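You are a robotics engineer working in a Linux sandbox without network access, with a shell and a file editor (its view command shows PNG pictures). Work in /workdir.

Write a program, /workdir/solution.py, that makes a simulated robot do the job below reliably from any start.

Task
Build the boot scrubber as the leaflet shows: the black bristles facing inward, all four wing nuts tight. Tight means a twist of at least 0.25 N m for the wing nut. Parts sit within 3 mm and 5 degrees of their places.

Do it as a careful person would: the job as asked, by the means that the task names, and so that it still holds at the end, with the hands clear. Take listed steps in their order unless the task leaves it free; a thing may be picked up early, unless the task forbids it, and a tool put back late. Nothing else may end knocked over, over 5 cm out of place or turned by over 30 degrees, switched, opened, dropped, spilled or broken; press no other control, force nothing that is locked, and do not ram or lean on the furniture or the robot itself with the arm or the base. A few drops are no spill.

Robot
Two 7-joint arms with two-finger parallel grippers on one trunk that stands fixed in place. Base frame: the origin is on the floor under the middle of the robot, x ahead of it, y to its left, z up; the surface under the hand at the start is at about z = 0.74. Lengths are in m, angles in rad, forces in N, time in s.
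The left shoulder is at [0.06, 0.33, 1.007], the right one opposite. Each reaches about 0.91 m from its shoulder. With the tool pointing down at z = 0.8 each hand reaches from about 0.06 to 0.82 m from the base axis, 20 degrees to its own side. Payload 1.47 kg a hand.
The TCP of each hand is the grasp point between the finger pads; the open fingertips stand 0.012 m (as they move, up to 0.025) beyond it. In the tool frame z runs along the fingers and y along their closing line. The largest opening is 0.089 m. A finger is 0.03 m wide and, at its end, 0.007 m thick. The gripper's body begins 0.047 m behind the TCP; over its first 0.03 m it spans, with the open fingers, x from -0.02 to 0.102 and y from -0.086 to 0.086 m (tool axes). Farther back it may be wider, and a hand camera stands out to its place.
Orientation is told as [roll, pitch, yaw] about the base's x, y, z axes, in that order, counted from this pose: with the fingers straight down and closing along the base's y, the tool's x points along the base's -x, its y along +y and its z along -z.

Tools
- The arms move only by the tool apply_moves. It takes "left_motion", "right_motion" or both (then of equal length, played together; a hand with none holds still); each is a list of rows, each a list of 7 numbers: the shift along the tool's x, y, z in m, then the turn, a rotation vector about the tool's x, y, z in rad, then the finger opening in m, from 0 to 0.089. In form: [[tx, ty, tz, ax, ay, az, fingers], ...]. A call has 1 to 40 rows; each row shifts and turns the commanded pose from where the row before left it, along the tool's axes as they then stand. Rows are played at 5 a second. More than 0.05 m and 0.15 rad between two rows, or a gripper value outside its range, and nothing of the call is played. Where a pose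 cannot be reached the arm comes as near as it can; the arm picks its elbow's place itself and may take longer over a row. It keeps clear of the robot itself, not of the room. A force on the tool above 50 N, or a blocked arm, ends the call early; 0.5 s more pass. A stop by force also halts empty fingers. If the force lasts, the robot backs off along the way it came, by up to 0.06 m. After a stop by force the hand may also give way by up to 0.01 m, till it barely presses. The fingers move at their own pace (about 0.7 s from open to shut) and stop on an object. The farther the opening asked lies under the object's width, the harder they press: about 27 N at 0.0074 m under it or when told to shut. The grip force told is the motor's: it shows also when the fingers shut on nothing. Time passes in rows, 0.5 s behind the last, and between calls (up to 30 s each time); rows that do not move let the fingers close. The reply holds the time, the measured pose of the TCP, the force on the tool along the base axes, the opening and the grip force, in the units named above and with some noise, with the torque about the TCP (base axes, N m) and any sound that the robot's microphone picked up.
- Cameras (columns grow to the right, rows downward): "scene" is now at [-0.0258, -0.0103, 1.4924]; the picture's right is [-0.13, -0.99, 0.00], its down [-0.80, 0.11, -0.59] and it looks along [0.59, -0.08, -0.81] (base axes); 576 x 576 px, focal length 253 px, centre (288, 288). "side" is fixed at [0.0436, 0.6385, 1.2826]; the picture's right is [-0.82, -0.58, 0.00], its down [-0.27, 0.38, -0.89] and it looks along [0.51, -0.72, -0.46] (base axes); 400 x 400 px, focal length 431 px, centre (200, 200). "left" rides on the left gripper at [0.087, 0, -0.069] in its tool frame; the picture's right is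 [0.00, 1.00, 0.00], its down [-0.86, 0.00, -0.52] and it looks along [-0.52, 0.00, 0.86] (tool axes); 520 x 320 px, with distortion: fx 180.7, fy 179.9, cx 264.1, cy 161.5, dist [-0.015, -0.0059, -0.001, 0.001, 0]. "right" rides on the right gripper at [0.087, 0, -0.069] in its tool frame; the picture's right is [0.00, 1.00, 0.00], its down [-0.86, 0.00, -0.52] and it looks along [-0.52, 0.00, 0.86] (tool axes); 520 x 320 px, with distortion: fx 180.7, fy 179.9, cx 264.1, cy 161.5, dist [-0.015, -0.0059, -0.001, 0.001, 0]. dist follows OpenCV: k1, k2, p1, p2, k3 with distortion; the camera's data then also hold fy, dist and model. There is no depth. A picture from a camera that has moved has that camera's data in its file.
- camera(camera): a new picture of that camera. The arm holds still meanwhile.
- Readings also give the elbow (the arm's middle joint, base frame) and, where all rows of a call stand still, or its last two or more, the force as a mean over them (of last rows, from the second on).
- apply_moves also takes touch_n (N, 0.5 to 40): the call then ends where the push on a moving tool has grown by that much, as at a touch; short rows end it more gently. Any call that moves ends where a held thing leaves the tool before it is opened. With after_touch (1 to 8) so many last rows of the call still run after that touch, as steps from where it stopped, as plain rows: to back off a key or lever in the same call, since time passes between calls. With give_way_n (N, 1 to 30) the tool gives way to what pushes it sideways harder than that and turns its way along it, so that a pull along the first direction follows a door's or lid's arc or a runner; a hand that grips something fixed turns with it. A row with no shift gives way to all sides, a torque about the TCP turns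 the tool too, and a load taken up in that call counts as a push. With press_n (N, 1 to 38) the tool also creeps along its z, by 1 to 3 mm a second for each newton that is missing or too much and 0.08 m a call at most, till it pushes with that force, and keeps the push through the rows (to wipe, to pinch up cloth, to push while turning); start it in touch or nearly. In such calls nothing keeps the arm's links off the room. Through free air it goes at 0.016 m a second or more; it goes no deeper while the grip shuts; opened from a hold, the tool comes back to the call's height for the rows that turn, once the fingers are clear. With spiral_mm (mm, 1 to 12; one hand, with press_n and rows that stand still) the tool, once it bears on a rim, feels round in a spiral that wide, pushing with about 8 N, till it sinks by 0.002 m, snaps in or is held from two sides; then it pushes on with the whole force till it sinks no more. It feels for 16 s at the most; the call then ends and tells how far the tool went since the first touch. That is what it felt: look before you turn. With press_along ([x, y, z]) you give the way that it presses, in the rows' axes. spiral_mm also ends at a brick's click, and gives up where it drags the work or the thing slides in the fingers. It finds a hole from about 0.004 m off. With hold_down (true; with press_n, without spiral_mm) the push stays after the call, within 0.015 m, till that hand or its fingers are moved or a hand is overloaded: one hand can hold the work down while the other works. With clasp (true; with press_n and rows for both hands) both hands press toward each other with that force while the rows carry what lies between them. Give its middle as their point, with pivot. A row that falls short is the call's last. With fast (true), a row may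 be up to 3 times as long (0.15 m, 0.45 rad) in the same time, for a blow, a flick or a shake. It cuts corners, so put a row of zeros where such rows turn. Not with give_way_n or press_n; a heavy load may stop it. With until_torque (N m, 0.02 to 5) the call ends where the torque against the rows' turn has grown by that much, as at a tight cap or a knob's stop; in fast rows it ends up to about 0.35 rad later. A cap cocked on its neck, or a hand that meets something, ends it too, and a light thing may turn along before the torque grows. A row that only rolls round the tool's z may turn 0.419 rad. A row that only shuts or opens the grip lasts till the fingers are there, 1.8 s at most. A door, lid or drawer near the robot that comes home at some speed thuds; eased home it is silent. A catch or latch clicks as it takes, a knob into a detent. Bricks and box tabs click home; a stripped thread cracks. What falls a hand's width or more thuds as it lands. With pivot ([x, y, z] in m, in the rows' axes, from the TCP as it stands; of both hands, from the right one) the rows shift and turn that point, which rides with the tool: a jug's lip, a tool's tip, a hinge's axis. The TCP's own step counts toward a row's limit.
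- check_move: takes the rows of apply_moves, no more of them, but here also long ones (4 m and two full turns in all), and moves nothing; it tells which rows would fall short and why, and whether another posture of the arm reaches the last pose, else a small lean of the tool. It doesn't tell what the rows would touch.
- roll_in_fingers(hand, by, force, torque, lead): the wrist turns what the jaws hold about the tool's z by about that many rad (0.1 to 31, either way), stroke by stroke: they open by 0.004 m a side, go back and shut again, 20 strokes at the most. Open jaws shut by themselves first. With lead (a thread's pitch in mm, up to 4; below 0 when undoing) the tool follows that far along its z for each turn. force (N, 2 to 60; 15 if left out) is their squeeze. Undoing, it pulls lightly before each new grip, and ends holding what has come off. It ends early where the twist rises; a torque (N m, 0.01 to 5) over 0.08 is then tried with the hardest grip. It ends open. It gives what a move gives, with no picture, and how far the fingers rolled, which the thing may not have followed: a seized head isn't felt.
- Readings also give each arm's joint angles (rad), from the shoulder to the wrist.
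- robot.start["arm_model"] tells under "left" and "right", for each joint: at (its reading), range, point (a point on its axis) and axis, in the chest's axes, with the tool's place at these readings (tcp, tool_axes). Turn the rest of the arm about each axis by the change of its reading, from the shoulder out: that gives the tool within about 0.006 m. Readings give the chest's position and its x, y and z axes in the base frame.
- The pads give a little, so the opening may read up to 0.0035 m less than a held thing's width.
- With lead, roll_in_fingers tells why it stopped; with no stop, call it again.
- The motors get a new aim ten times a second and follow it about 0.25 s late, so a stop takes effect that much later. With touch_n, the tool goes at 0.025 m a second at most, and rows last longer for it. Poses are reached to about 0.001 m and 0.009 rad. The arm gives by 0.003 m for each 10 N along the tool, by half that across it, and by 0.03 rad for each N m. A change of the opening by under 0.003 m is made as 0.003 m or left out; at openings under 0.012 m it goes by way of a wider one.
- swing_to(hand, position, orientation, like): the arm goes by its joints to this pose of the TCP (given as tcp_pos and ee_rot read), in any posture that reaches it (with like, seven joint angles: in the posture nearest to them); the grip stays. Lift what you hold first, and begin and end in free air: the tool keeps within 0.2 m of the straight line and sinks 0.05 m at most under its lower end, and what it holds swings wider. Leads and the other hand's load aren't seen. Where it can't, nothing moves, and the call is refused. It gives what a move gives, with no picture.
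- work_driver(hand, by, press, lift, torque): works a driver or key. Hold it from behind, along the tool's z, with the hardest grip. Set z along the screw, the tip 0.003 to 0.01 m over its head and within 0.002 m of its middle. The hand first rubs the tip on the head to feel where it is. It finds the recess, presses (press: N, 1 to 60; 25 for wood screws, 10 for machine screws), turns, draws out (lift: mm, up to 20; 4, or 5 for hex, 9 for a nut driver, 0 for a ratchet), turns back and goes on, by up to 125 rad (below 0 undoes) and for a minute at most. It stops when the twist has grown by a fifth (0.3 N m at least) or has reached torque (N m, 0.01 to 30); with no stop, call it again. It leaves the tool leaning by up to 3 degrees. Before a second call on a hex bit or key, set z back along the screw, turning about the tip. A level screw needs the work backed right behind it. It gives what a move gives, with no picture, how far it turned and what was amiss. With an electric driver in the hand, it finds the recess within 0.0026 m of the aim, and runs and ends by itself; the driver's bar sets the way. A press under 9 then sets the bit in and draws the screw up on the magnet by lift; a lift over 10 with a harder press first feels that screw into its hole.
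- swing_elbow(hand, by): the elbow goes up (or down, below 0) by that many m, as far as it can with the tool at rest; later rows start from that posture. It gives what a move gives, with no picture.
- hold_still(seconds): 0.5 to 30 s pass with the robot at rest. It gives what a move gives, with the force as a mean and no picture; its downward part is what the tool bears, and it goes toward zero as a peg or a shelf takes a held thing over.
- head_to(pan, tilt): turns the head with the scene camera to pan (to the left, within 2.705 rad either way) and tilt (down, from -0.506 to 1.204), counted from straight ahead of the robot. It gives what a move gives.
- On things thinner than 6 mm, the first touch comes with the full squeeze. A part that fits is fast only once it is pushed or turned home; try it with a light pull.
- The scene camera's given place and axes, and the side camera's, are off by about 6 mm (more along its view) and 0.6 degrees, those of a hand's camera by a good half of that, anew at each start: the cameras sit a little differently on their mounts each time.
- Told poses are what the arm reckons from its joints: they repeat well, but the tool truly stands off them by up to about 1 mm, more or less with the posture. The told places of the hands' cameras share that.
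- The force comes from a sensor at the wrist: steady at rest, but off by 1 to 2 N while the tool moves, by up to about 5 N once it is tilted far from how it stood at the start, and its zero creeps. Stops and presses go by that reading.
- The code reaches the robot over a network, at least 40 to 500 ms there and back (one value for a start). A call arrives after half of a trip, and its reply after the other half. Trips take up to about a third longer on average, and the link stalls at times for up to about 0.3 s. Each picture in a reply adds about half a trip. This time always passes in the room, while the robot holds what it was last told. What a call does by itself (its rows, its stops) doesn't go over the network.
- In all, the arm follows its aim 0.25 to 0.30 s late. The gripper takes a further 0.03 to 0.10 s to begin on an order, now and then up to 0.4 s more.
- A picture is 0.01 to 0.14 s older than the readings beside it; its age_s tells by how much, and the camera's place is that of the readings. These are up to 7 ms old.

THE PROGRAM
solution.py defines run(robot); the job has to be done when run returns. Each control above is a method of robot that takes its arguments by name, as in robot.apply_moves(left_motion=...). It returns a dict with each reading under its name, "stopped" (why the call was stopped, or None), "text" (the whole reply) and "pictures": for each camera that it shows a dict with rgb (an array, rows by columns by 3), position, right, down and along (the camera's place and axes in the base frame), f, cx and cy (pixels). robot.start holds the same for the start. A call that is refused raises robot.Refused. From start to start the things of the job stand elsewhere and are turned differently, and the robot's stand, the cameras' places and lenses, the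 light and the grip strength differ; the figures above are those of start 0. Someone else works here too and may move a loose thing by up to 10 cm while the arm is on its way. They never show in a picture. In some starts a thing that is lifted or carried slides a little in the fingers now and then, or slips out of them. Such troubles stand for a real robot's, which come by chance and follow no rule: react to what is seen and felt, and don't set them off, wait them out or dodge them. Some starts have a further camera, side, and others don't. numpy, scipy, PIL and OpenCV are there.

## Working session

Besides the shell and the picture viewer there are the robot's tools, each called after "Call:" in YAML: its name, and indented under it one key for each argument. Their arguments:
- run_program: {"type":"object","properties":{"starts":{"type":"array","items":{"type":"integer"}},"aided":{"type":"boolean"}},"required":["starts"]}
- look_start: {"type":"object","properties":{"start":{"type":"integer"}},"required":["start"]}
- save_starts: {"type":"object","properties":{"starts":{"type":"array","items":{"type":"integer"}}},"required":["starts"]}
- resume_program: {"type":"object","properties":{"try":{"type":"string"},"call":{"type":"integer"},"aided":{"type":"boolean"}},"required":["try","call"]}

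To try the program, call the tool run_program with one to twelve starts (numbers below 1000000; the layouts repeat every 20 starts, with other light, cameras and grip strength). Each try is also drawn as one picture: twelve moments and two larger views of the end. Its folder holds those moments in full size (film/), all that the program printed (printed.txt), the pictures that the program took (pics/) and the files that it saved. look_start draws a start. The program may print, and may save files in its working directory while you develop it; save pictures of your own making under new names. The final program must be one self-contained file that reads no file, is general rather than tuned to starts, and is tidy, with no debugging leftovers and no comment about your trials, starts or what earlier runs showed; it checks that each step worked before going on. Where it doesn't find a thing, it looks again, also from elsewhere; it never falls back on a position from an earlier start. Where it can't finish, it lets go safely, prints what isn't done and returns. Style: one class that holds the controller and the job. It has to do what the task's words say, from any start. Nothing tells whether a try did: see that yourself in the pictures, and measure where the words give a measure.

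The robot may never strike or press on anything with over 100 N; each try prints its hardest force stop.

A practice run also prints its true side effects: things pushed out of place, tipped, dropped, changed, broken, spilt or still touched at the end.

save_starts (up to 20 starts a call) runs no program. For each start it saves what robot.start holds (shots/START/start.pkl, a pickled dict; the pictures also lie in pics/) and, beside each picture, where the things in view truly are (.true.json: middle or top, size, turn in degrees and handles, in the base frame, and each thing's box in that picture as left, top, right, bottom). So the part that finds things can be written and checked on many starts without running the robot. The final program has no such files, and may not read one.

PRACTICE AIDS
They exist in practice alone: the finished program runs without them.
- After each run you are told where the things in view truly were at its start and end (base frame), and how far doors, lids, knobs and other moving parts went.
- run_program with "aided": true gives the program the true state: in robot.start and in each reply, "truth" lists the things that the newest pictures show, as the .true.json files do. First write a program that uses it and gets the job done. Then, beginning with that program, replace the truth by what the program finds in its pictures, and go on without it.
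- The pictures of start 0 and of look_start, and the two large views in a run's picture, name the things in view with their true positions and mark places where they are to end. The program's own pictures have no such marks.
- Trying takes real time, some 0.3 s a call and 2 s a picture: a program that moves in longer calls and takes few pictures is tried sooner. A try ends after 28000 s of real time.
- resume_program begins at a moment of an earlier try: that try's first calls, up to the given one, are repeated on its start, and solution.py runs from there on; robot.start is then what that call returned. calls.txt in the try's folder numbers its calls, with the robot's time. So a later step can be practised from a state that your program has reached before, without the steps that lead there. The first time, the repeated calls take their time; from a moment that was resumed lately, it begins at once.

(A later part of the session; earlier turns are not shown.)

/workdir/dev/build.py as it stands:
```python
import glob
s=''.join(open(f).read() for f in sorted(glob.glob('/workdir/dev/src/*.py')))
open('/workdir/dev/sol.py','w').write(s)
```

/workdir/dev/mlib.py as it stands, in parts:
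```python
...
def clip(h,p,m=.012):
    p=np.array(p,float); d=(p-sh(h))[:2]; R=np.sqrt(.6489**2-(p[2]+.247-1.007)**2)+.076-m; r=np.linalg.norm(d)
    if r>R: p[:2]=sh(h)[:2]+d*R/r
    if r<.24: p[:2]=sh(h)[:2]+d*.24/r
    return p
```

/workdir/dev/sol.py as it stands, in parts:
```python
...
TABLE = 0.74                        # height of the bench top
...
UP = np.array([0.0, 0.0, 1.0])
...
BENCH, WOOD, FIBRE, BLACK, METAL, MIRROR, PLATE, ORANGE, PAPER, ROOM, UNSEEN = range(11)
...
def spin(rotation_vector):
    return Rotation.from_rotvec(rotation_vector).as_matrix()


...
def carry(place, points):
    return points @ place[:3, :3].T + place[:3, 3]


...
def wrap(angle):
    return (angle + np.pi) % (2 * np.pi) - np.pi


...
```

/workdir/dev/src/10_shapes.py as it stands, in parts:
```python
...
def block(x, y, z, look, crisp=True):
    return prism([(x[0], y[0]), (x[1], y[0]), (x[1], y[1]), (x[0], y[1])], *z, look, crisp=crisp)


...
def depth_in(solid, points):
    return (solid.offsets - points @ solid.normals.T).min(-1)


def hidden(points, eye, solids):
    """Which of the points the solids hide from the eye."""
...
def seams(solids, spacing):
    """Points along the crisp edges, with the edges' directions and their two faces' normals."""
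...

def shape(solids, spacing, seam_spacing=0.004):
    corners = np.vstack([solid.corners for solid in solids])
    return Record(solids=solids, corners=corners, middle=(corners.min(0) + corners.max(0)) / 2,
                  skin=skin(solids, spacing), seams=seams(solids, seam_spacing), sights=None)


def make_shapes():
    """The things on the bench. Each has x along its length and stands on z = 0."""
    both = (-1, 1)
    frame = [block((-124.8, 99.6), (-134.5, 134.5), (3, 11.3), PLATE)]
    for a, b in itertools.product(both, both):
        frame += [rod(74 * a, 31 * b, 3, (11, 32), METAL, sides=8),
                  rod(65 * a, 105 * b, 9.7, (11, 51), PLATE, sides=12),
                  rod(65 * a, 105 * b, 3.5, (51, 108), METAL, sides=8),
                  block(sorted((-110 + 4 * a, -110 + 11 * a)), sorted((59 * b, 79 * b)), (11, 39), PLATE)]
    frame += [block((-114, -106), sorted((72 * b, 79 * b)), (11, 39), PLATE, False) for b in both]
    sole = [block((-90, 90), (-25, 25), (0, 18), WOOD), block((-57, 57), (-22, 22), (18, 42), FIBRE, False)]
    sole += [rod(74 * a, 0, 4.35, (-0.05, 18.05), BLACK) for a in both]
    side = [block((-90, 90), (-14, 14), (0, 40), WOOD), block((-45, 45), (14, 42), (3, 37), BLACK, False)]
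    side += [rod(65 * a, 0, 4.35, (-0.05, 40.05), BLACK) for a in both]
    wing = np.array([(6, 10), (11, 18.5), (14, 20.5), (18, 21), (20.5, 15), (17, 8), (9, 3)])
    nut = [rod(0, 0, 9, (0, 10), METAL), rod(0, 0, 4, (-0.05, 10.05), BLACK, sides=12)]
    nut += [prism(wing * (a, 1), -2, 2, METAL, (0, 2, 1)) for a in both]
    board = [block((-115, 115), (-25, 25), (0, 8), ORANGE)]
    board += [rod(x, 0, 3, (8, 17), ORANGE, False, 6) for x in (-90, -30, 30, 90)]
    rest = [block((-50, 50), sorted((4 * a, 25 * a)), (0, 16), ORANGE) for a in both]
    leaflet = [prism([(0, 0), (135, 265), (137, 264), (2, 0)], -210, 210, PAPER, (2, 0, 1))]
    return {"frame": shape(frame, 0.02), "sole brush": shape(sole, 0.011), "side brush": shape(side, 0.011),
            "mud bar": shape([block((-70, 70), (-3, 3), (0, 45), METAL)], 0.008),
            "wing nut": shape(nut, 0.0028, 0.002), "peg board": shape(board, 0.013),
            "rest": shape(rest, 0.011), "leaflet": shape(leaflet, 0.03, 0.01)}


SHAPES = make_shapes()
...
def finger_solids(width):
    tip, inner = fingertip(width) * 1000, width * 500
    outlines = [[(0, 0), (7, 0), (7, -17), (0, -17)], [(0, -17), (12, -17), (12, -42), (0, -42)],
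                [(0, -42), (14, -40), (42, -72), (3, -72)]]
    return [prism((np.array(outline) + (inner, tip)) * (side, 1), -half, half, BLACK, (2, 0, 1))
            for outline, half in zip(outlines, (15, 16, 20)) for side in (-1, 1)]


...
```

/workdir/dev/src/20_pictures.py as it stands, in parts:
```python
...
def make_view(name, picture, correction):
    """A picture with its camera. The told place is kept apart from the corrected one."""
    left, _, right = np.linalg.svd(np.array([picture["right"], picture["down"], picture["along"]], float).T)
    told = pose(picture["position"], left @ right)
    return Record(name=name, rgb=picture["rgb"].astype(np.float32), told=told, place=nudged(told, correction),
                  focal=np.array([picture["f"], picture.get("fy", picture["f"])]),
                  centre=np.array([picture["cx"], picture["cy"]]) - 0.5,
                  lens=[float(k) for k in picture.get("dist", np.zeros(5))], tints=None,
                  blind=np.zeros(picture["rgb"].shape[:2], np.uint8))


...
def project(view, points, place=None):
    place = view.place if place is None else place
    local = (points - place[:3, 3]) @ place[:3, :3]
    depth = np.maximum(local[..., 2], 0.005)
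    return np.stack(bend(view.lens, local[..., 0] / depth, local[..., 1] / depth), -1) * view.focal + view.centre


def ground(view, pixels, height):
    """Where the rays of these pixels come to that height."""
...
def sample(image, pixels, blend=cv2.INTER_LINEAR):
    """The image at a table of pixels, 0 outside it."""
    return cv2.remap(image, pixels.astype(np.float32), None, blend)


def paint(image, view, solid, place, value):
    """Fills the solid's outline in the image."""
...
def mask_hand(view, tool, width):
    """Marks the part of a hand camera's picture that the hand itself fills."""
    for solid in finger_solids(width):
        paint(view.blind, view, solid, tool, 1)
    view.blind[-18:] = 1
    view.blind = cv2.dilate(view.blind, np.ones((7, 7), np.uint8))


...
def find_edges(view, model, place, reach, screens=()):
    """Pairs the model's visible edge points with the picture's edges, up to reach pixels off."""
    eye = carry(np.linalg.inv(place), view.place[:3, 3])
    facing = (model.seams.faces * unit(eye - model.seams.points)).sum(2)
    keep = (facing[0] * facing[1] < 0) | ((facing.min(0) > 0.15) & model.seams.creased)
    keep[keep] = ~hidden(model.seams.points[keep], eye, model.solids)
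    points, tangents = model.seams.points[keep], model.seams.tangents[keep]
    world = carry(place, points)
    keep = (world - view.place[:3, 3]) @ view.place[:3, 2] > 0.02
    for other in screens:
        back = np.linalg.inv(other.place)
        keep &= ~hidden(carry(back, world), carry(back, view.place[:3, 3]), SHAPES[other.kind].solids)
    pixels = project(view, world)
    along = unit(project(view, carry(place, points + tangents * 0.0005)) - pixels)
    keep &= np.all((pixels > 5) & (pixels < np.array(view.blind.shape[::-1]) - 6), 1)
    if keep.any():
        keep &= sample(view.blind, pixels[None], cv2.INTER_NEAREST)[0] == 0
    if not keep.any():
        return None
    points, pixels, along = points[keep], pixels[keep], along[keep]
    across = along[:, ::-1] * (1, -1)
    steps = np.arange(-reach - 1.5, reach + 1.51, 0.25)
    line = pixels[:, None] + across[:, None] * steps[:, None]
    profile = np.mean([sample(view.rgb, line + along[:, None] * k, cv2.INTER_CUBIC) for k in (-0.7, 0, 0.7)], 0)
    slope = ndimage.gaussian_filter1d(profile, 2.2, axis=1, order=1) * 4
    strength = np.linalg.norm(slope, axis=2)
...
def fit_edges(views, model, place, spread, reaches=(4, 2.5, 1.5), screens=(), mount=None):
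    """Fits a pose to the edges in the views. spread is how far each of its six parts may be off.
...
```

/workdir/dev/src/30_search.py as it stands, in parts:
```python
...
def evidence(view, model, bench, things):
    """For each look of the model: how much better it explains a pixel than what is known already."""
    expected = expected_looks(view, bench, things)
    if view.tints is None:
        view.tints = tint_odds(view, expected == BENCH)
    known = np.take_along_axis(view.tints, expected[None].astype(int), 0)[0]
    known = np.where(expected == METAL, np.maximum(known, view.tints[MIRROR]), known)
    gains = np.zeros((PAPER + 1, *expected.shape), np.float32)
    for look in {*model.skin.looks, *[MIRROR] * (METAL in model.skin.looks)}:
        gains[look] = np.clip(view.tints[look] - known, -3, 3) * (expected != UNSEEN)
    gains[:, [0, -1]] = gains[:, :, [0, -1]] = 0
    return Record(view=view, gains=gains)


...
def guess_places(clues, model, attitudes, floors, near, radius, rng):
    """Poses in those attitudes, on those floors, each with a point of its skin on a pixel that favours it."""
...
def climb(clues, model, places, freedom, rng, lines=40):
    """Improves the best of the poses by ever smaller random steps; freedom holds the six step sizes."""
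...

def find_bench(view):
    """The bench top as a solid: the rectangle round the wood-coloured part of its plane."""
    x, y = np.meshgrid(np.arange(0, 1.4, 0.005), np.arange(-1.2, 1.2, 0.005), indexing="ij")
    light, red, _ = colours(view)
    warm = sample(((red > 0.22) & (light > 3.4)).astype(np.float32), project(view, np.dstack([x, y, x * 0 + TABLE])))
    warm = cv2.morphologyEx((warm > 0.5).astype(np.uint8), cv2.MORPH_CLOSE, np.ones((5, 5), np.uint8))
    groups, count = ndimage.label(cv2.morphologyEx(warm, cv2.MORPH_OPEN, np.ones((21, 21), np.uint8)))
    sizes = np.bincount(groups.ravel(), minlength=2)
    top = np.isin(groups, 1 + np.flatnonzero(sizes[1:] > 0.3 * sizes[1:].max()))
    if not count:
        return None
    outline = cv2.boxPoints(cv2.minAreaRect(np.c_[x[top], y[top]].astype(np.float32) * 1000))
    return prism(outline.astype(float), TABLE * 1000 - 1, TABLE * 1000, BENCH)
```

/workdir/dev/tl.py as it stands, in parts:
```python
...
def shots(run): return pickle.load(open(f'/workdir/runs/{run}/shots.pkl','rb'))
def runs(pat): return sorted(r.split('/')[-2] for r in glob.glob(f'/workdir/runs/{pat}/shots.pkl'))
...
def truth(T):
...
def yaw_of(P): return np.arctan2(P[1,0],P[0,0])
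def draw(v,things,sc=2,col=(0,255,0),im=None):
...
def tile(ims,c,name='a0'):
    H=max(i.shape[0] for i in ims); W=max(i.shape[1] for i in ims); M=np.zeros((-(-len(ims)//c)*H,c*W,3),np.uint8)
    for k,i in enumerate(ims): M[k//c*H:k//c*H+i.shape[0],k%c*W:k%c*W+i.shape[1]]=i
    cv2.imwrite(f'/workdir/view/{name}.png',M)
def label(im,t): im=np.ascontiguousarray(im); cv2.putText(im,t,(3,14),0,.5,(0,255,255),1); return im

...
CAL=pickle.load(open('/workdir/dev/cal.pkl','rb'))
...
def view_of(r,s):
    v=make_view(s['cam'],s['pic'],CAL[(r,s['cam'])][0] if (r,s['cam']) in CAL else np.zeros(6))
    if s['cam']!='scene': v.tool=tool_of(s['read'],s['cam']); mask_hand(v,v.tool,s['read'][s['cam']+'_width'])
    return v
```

View /workdir/view/a0.png

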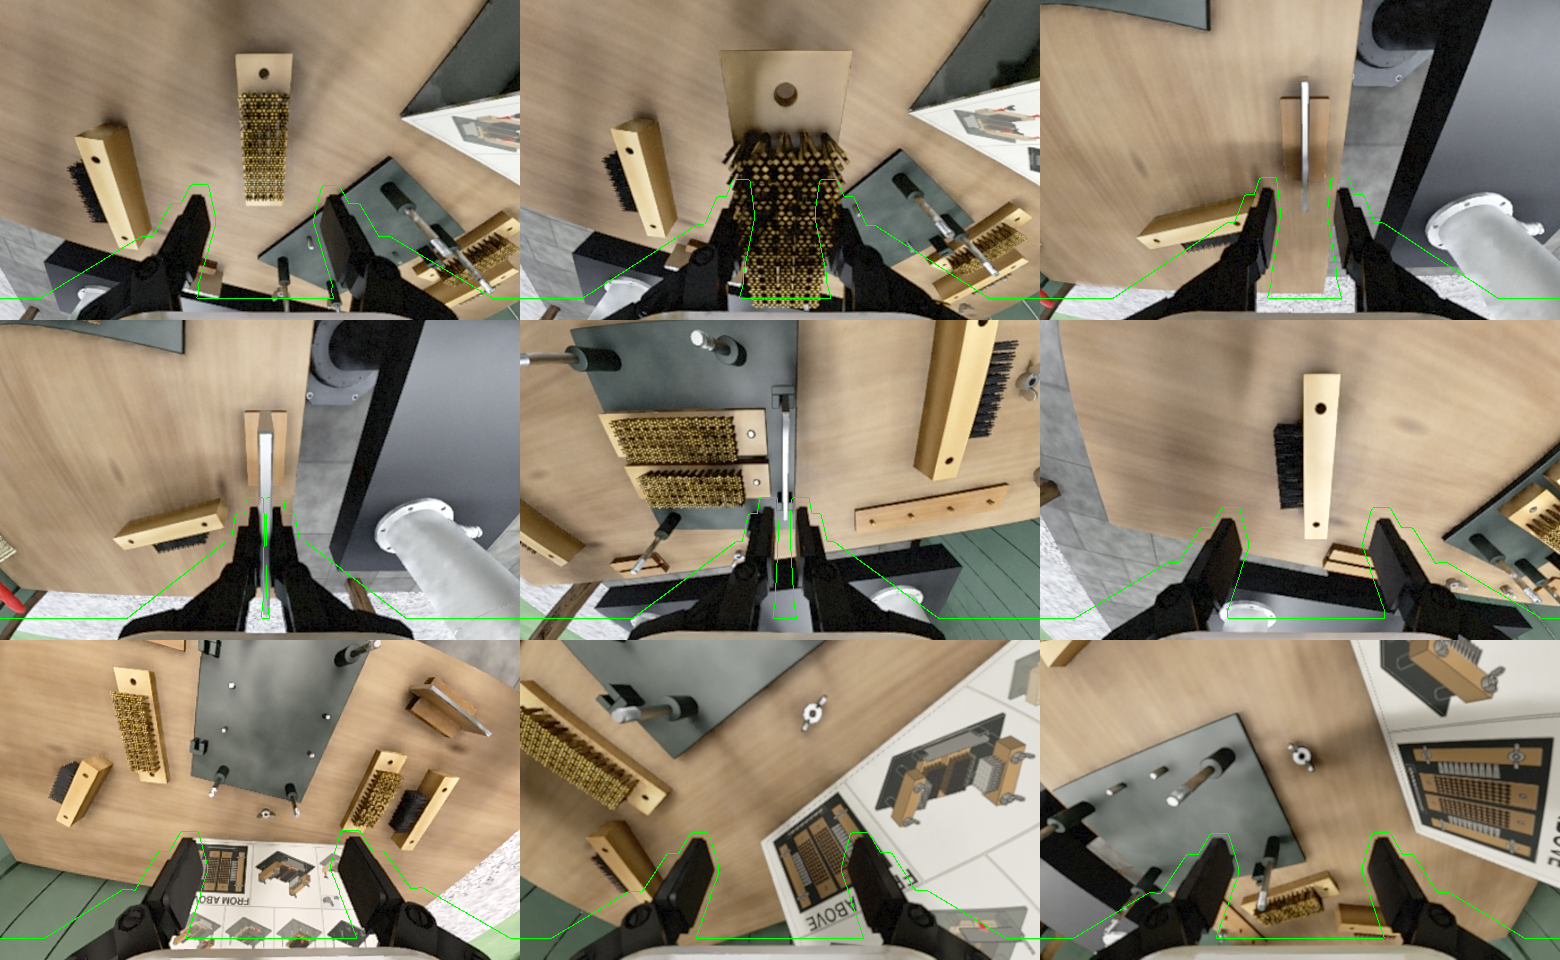

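```bash
cd /workdir/dev; python - <<'E'
s=open('src/10_shapes.py').read()
s=s.replace("[(0, -42), (14, -40), (42, -72), (3, -72)]]","[(0, -42), (14, -40), (36, -66), (3, -66)]]").replace("zip(outlines, (15, 16, 20))","zip(outlines, (14, 15, 15))")
s=s.replace('''def shape(solids, spacing, seam_spacing=0.004):
    corners = np.vstack([solid.corners for solid in solids])
    return Record(solids=solids, corners=corners, middle=(corners.min(0) + corners.max(0)) / 2,
                  skin=skin(solids, spacing), seams=seams(solids, seam_spacing), sights=None)
''','''def shape(solids, spacing, seam_spacing=0.004, rolls=(0,)):
    """A thing's model. rolls are the angles about its x, in degrees, at which it can lie on the bench."""
    corners = np.vstack([solid.corners for solid in solids])
    return Record(solids=solids, corners=corners, middle=(corners.min(0) + corners.max(0)) / 2,
                  size=np.ptp(corners, axis=0), skin=skin(solids, spacing), seams=seams(solids, seam_spacing),
                  cloud=np.vstack([corners, skin(solids, max(spacing / 3, 0.005)).points]), sights=None,
                  attitudes=spin(np.outer(np.radians(rolls), (1, 0, 0))))
''')
s=s.replace('''    return {"frame": shape(frame, 0.02), "sole brush": shape(sole, 0.011), "side brush": shape(side, 0.011),
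            "mud bar": shape([block((-70, 70), (-3, 3), (0, 45), METAL)], 0.008),
            "wing nut": shape(nut, 0.0028, 0.002), "peg board": shape(board, 0.013),
''','''    return {"frame": shape(frame, 0.02), "sole brush": shape(sole, 0.011, rolls=(0, 90, 180)),
            "side brush": shape(side, 0.011, rolls=(0, 90, -90)),
            "mud bar": shape([block((-70, 70), (-3, 3), (0, 45), METAL)], 0.008, rolls=(0, 90)),
            "wing nut": shape(nut, 0.0028, 0.002, rolls=(0, 90, 123)), "peg board": shape(board, 0.013),
''')
open('src/10_shapes.py','w').write(s)
s=open('src/20_pictures.py').read()
s=s.replace('''tints=None,
                  blind=''','''tints=None,
                  screens=[], blind=''')
s=s.replace('''    for solid in finger_solids(width):
        paint(view.blind, view, solid, tool, 1)
    view.blind[-18:] = 1
    view.blind = cv2.dilate(view.blind, np.ones((7, 7), np.uint8))
''','''    view.screens = [(finger_solids(width), tool)]
    for solid in view.screens[0][0]:
        paint(view.blind, view, solid, tool, 1)
    view.blind[-18:] = 1
    view.blind = cv2.dilate(view.blind, np.ones((3, 3), np.uint8))
''')
s=s.replace('''    for other in screens:
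        back = np.linalg.inv(other.place)
        keep &= ~hidden(carry(back, world), carry(back, view.place[:3, 3]), SHAPES[other.kind].solids)
''','''    for solids, stand in view.screens + [(SHAPES[other.kind].solids, other.place) for other in screens]:
        back = np.linalg.inv(stand)
        keep &= ~hidden(carry(back, world), carry(back, view.place[:3, 3]), solids)
''')
s=s.replace('''    keep &= np.all((pixels > 5) & (pixels < np.array(view.blind.shape[::-1]) - 6), 1)
    if keep.any():
        keep &= sample(view.blind, pixels[None], cv2.INTER_NEAREST)[0] == 0
''','''    keep &= np.all((pixels > 5) & (pixels < np.array(view.blind.shape[::-1]) - (6, 18)), 1)
''')
open('src/20_pictures.py','w').write(s)

s=open('src/30_search.py').read()
s=s.replace('''    gains = np.zeros((PAPER + 1, *expected.shape), np.float32)
''','''    border = cv2.morphologyEx(expected, cv2.MORPH_GRADIENT, np.ones((5, 5), np.uint8)) > 0
    ceiling = np.where(border | (expected == ROOM) | (expected == PAPER), 0.8, 3)
    gains = np.zeros((PAPER + 1, *expected.shape), np.float32)
''').replace("np.clip(view.tints[look] - known, -3, 3)","np.clip(view.tints[look] - known, -3, ceiling)")
s=s.replace('''def find_bench(view):''','''def locate(views, kind, near, radius, bench, others, rng, floors, loose=False):
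    """The best pose for a thing of that kind within radius of a point, upright on one of the floors or, if loose, in any way."""
    model, count = SHAPES[kind], 6000 if loose else 3000
    clues = [evidence(view, model, bench, others) for view in views]
    attitudes, floors = np.tile(np.eye(3), (count, 1, 1)), rng.choice(floors, count)
    step, turn = model.size[0] / 12, 0.2 if model.size[0] > 0.1 else 0.5
    if loose:
        astray = rng.random(count) < 0.4
        attitudes = spin(rng.normal(size=(count, 3)) * astray[:, None] * (0.6, 0.3, 0)) @ rng.choice(model.attitudes, count)
        floors = floors + astray * rng.uniform(0, model.size[0] / 4, count)
    places = guess_places(clues, model, attitudes, floors, near, radius, rng)
    places = places[depth_in(bench, carry_all(places, model.middle) * (1, 1, 0) + UP * (TABLE - 0.0005)) > 0]
    if not len(places):
        return None
    return climb(clues, model, places, np.array([step, step, step / 2 * loose, 0.35 * loose, turn * 0.6 * loose, turn]), rng)


def carry_all(places, point):
    return places[:, :3, :3] @ point + places[:, :3, 3]


def find_bench(view):''')
open('src/30_search.py','w').write(s)
E
cat > t_loc.py <<'E'
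from tl import *
rng=np.random.default_rng(0); ims=[]
kind=sys.argv[1]; loose=int(sys.argv[2])
for r in runs(sys.argv[3] if len(sys.argv)>3 else '00[67]*'):
    S=shots(r); bench=find_bench(make_view('scene',S[0]['pic'],np.zeros(6))); T=truth(S[0]['truth'])
    for t in T:
        if t.kind=='frame': t.place=CAL[(r,'right')][1]
    V=[s for s in S if s['tag']==kind]; k=2 if kind=='wing nut' else 1
    for i in range(0,len(V),k):
        vs=[view_of(r,s) for s in V[i:i+k]]; aim=np.mean([ground(v,np.array([264.,100]),.75) for v in vs],0)
        t=min([t for t in T if t.kind==kind],key=lambda t:np.linalg.norm(t.centre-aim),default=None)
        if t is None: continue
        others=[o for o in T if o is not t and o.kind not in('wing nut','leaflet')]; t0=time.time()
        f=locate(vs,kind,t.centre+rng.normal(size=3)*(.008,.008,0),.045 if k==2 else .13,bench,others,rng,[TABLE+.004] if kind=='mud bar' else [TABLE,TABLE+.008] if k==2 else [TABLE],loose)
        if f is None: print(r,'none'); continue
        m=SHAPES[kind]; P,sup,_=fit_edges(vs,m,f.place,[.003,.003,.002*loose,.1*loose,.1*loose,.1],(4,2.5,1.5),others)
        def err(P): return f"{(carry(P,m.middle)-t.centre)*1e3} tilt {np.degrees(np.arccos(P[2,2].clip(-1,1))):.0f}/{t.tilt:.0f} yaw {np.degrees(wrap(2*(yaw_of(P)-yaw_of(t.place))))/2:.1f}"
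        np.set_printoptions(precision=1)
        print(len(ims),r[-2:],err(f.place),f'm {f.mark:.0f} q {f.quality:.1f} ->',err(P),f's {sup:.2f} {time.time()-t0:.1f}s')
        row=[]
        for v in vs:
            sc=4 if k==2 else 1; h=30 if k==2 else 110; u=(project(v,t.centre)*sc).astype(int); im=draw(v,[Record(kind=kind,place=P)],sc); im=draw(v,[Record(kind=kind,place=f.place)],sc,(0,0,255),im)
            row.append(cv2.getRectSubPix(im,(2*h*sc,2*h*sc),(float(u[0]),float(u[1]))))
        ims.append(label(np.hstack(row),str(len(ims))))
tile(ims[:32],4 if k==2 else 8)
E
python t_loc.py "wing nut" 1 '006*'
```

```text
0 10 [0.8 0.4 0.1] tilt 19/0 yaw 0.8 m 1235 q 2.3 -> [-0.1  1.   1.9] tilt 5/0 yaw -0.2 s 0.77 0.3s
1 10 [0.2 1.  3.3] tilt 107/90 yaw -0.4 m 1483 q 2.6 -> [ 0.1  1.1 -0.8] tilt 99/90 yaw 0.3 s 0.65 0.2s
2 10 [2.1 0.1 2.1] tilt 80/90 yaw -0.2 m 1535 q 2.7 -> [ 0.1  0.4 -1.2] tilt 86/90 yaw 0.3 s 0.66 0.2s
3 10 [0.8 0.9 2.9] tilt 6/0 yaw -0.0 m 1248 q 2.2 -> [0.2 0.8 0.5] tilt 0/0 yaw 0.6 s 0.87 0.2s
4 10 [1.  1.8 2.2] tilt 13/0 yaw 0.9 m 1280 q 2.3 -> [ 0.4  0.4 -1. ] tilt 1/0 yaw 0.3 s 0.73 0.2s
5 11 [0.1 0.5 7.6] tilt 5/0 yaw 0.1 m 1348 q 2.5 -> [-0.5 -0.1  0.6] tilt 2/0 yaw 0.5 s 0.85 0.2s
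6 11 [1.3 1.2 6.9] tilt 16/0 yaw -0.3 m 1430 q 2.5 -> [0.1 0.7 2.7] tilt 7/0 yaw 0.4 s 0.91 0.2s
7 11 [0.8 0.2 4.4] tilt 110/90 yaw -5.0 m 1630 q 2.7 -> [-0.1  0.2 -0.2] tilt 97/90 yaw 0.0 s 0.78 0.2s
8 11 [ 1.4 -1.6  5. ] tilt 104/90 yaw -4.9 m 1555 q 2.6 -> [-0.  -0.1 -0.6] tilt 96/90 yaw -0.3 s 0.73 0.2s
9 11 [ 0.2 -0.3  2.1] tilt 6/0 yaw 0.5 m 1421 q 2.5 -> [-0.3 -0.3 -1.3] tilt 3/0 yaw 0.7 s 0.85 0.2s
10 15 [0.2 0.9 7.1] tilt 5/0 yaw -0.2 m 1415 q 2.5 -> [-0.1 -0.1  0.6] tilt 2/0 yaw -0.2 s 0.80 0.2s
11 15 [ 1.2 -0.6  0.9] tilt 36/0 yaw -3.4 m -61 q -0.1 -> [ 0.9 -0.9  2.5] tilt 15/0 yaw -0.8 s 0.36 0.2s
12 15 [ 1.2 -0.3  1.7] tilt 134/124 yaw -2.7 m 1572 q 2.7 -> [ 0.8 -0.3 -0.2] tilt 124/124 yaw -0.6 s 0.75 0.2s
13 15 [ 1.5 -1.2  3.6] tilt 134/124 yaw -1.8 m 1574 q 2.5 -> [ 1.5 -0.1  0.2] tilt 122/124 yaw -2.9 s 0.68 0.2s
14 15 [-7.8 -3.8 21.4] tilt 127/0 yaw -37.4 m 2086 q 2.6 -> [-7.6 -3.8 21.7] tilt 130/0 yaw -31.4 s 0.19 0.2s
15 t4 [-0.2  0.9  4.3] tilt 11/0 yaw 3.3 m 1225 q 2.1 -> [-0.7  1.   0.8] tilt 1/0 yaw -0.7 s 0.80 0.2s
16 t4 [-0.6  1.8  8.8] tilt 15/0 yaw 1.7 m 1558 q 2.6 -> [-1.2  0.4  2.2] tilt 4/0 yaw -0.2 s 0.85 0.2s
17 t4 [0.9 1.6 1.8] tilt 14/0 yaw 0.3 m 1400 q 2.4 -> [-0.2  0.9  0.6] tilt 1/0 yaw -0.3 s 0.78 0.2s
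18 t4 [1.4 0.8 3.7] tilt 140/124 yaw 1.9 m 1608 q 2.6 -> [0.3 0.5 0.4] tilt 129/124 yaw -0.4 s 0.67 0.2s
19 t4 [-0.2 -2.4  5.8] tilt 137/124 yaw 4.7 m 1242 q 2.0 -> [ 0.4 -0.6 -1. ] tilt 132/124 yaw 1.6 s 0.54 0.2s
20 t6 [-27.  -18.4  28.5] tilt 48/0 yaw -56.2 m 2375 q 3.0 -> [-25.8 -18.   33.1] tilt 43/0 yaw -52.9 s 0.26 0.2s
21 t6 [-41.5 -11.4  10.9] tilt 60/35 yaw 64.3 m 1362 q 2.6 -> [-41.8 -11.3  11.4] tilt 54/35 yaw 63.6 s 0.37 0.2s
22 t6 [-45.6 -10.9  14.8] tilt 41/35 yaw 65.4 m 1505 q 2.6 -> [-45.7 -11.7  17. ] tilt 40/35 yaw 66.8 s 0.36 0.2s
23 t6 [ 1.  -1.3  0.1] tilt 11/0 yaw -0.3 m 1236 q 2.5 -> [ 0.5 -0.9  0.2] tilt 2/0 yaw -0.2 s 0.83 0.2s
24 t6 [ 0.1 -1.1  1.1] tilt 5/0 yaw 0.5 m 1267 q 2.4 -> [ 0.6 -1.  -0.5] tilt 2/0 yaw 0.6 s 0.83 0.2s
25 t9 [1.1 0.2 2.5] tilt 25/38 yaw 4.7 m 1192 q 2.2 -> [ 0.5 -0.1 -0.1] tilt 37/38 yaw 0.6 s 0.79 0.2s
26 t9 [ 0.   0.  -2.1] tilt 35/38 yaw -0.7 m 1111 q 2.1 -> [ 0.4 -0.5 -0.9] tilt 40/38 yaw 0.7 s 0.79 0.2s
27 t9 [0.2 0.5 9.2] tilt 19/0 yaw 0.8 m 1439 q 2.4 -> [-0.3  0.2  2.2] tilt 7/0 yaw 0.3 s 0.89 0.2s
28 t9 [ 0.7 -0.3  2.9] tilt 4/0 yaw -0.8 m 1314 q 2.4 -> [0.4 0.2 0.2] tilt 1/0 yaw -0.6 s 0.85 0.2s
29 t9 [0.7 0.3 1.6] tilt 17/0 yaw 2.7 m 1315 q 2.4 -> [0.2 0.6 0.6] tilt 5/0 yaw 1.0 s 0.81 0.2s
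```

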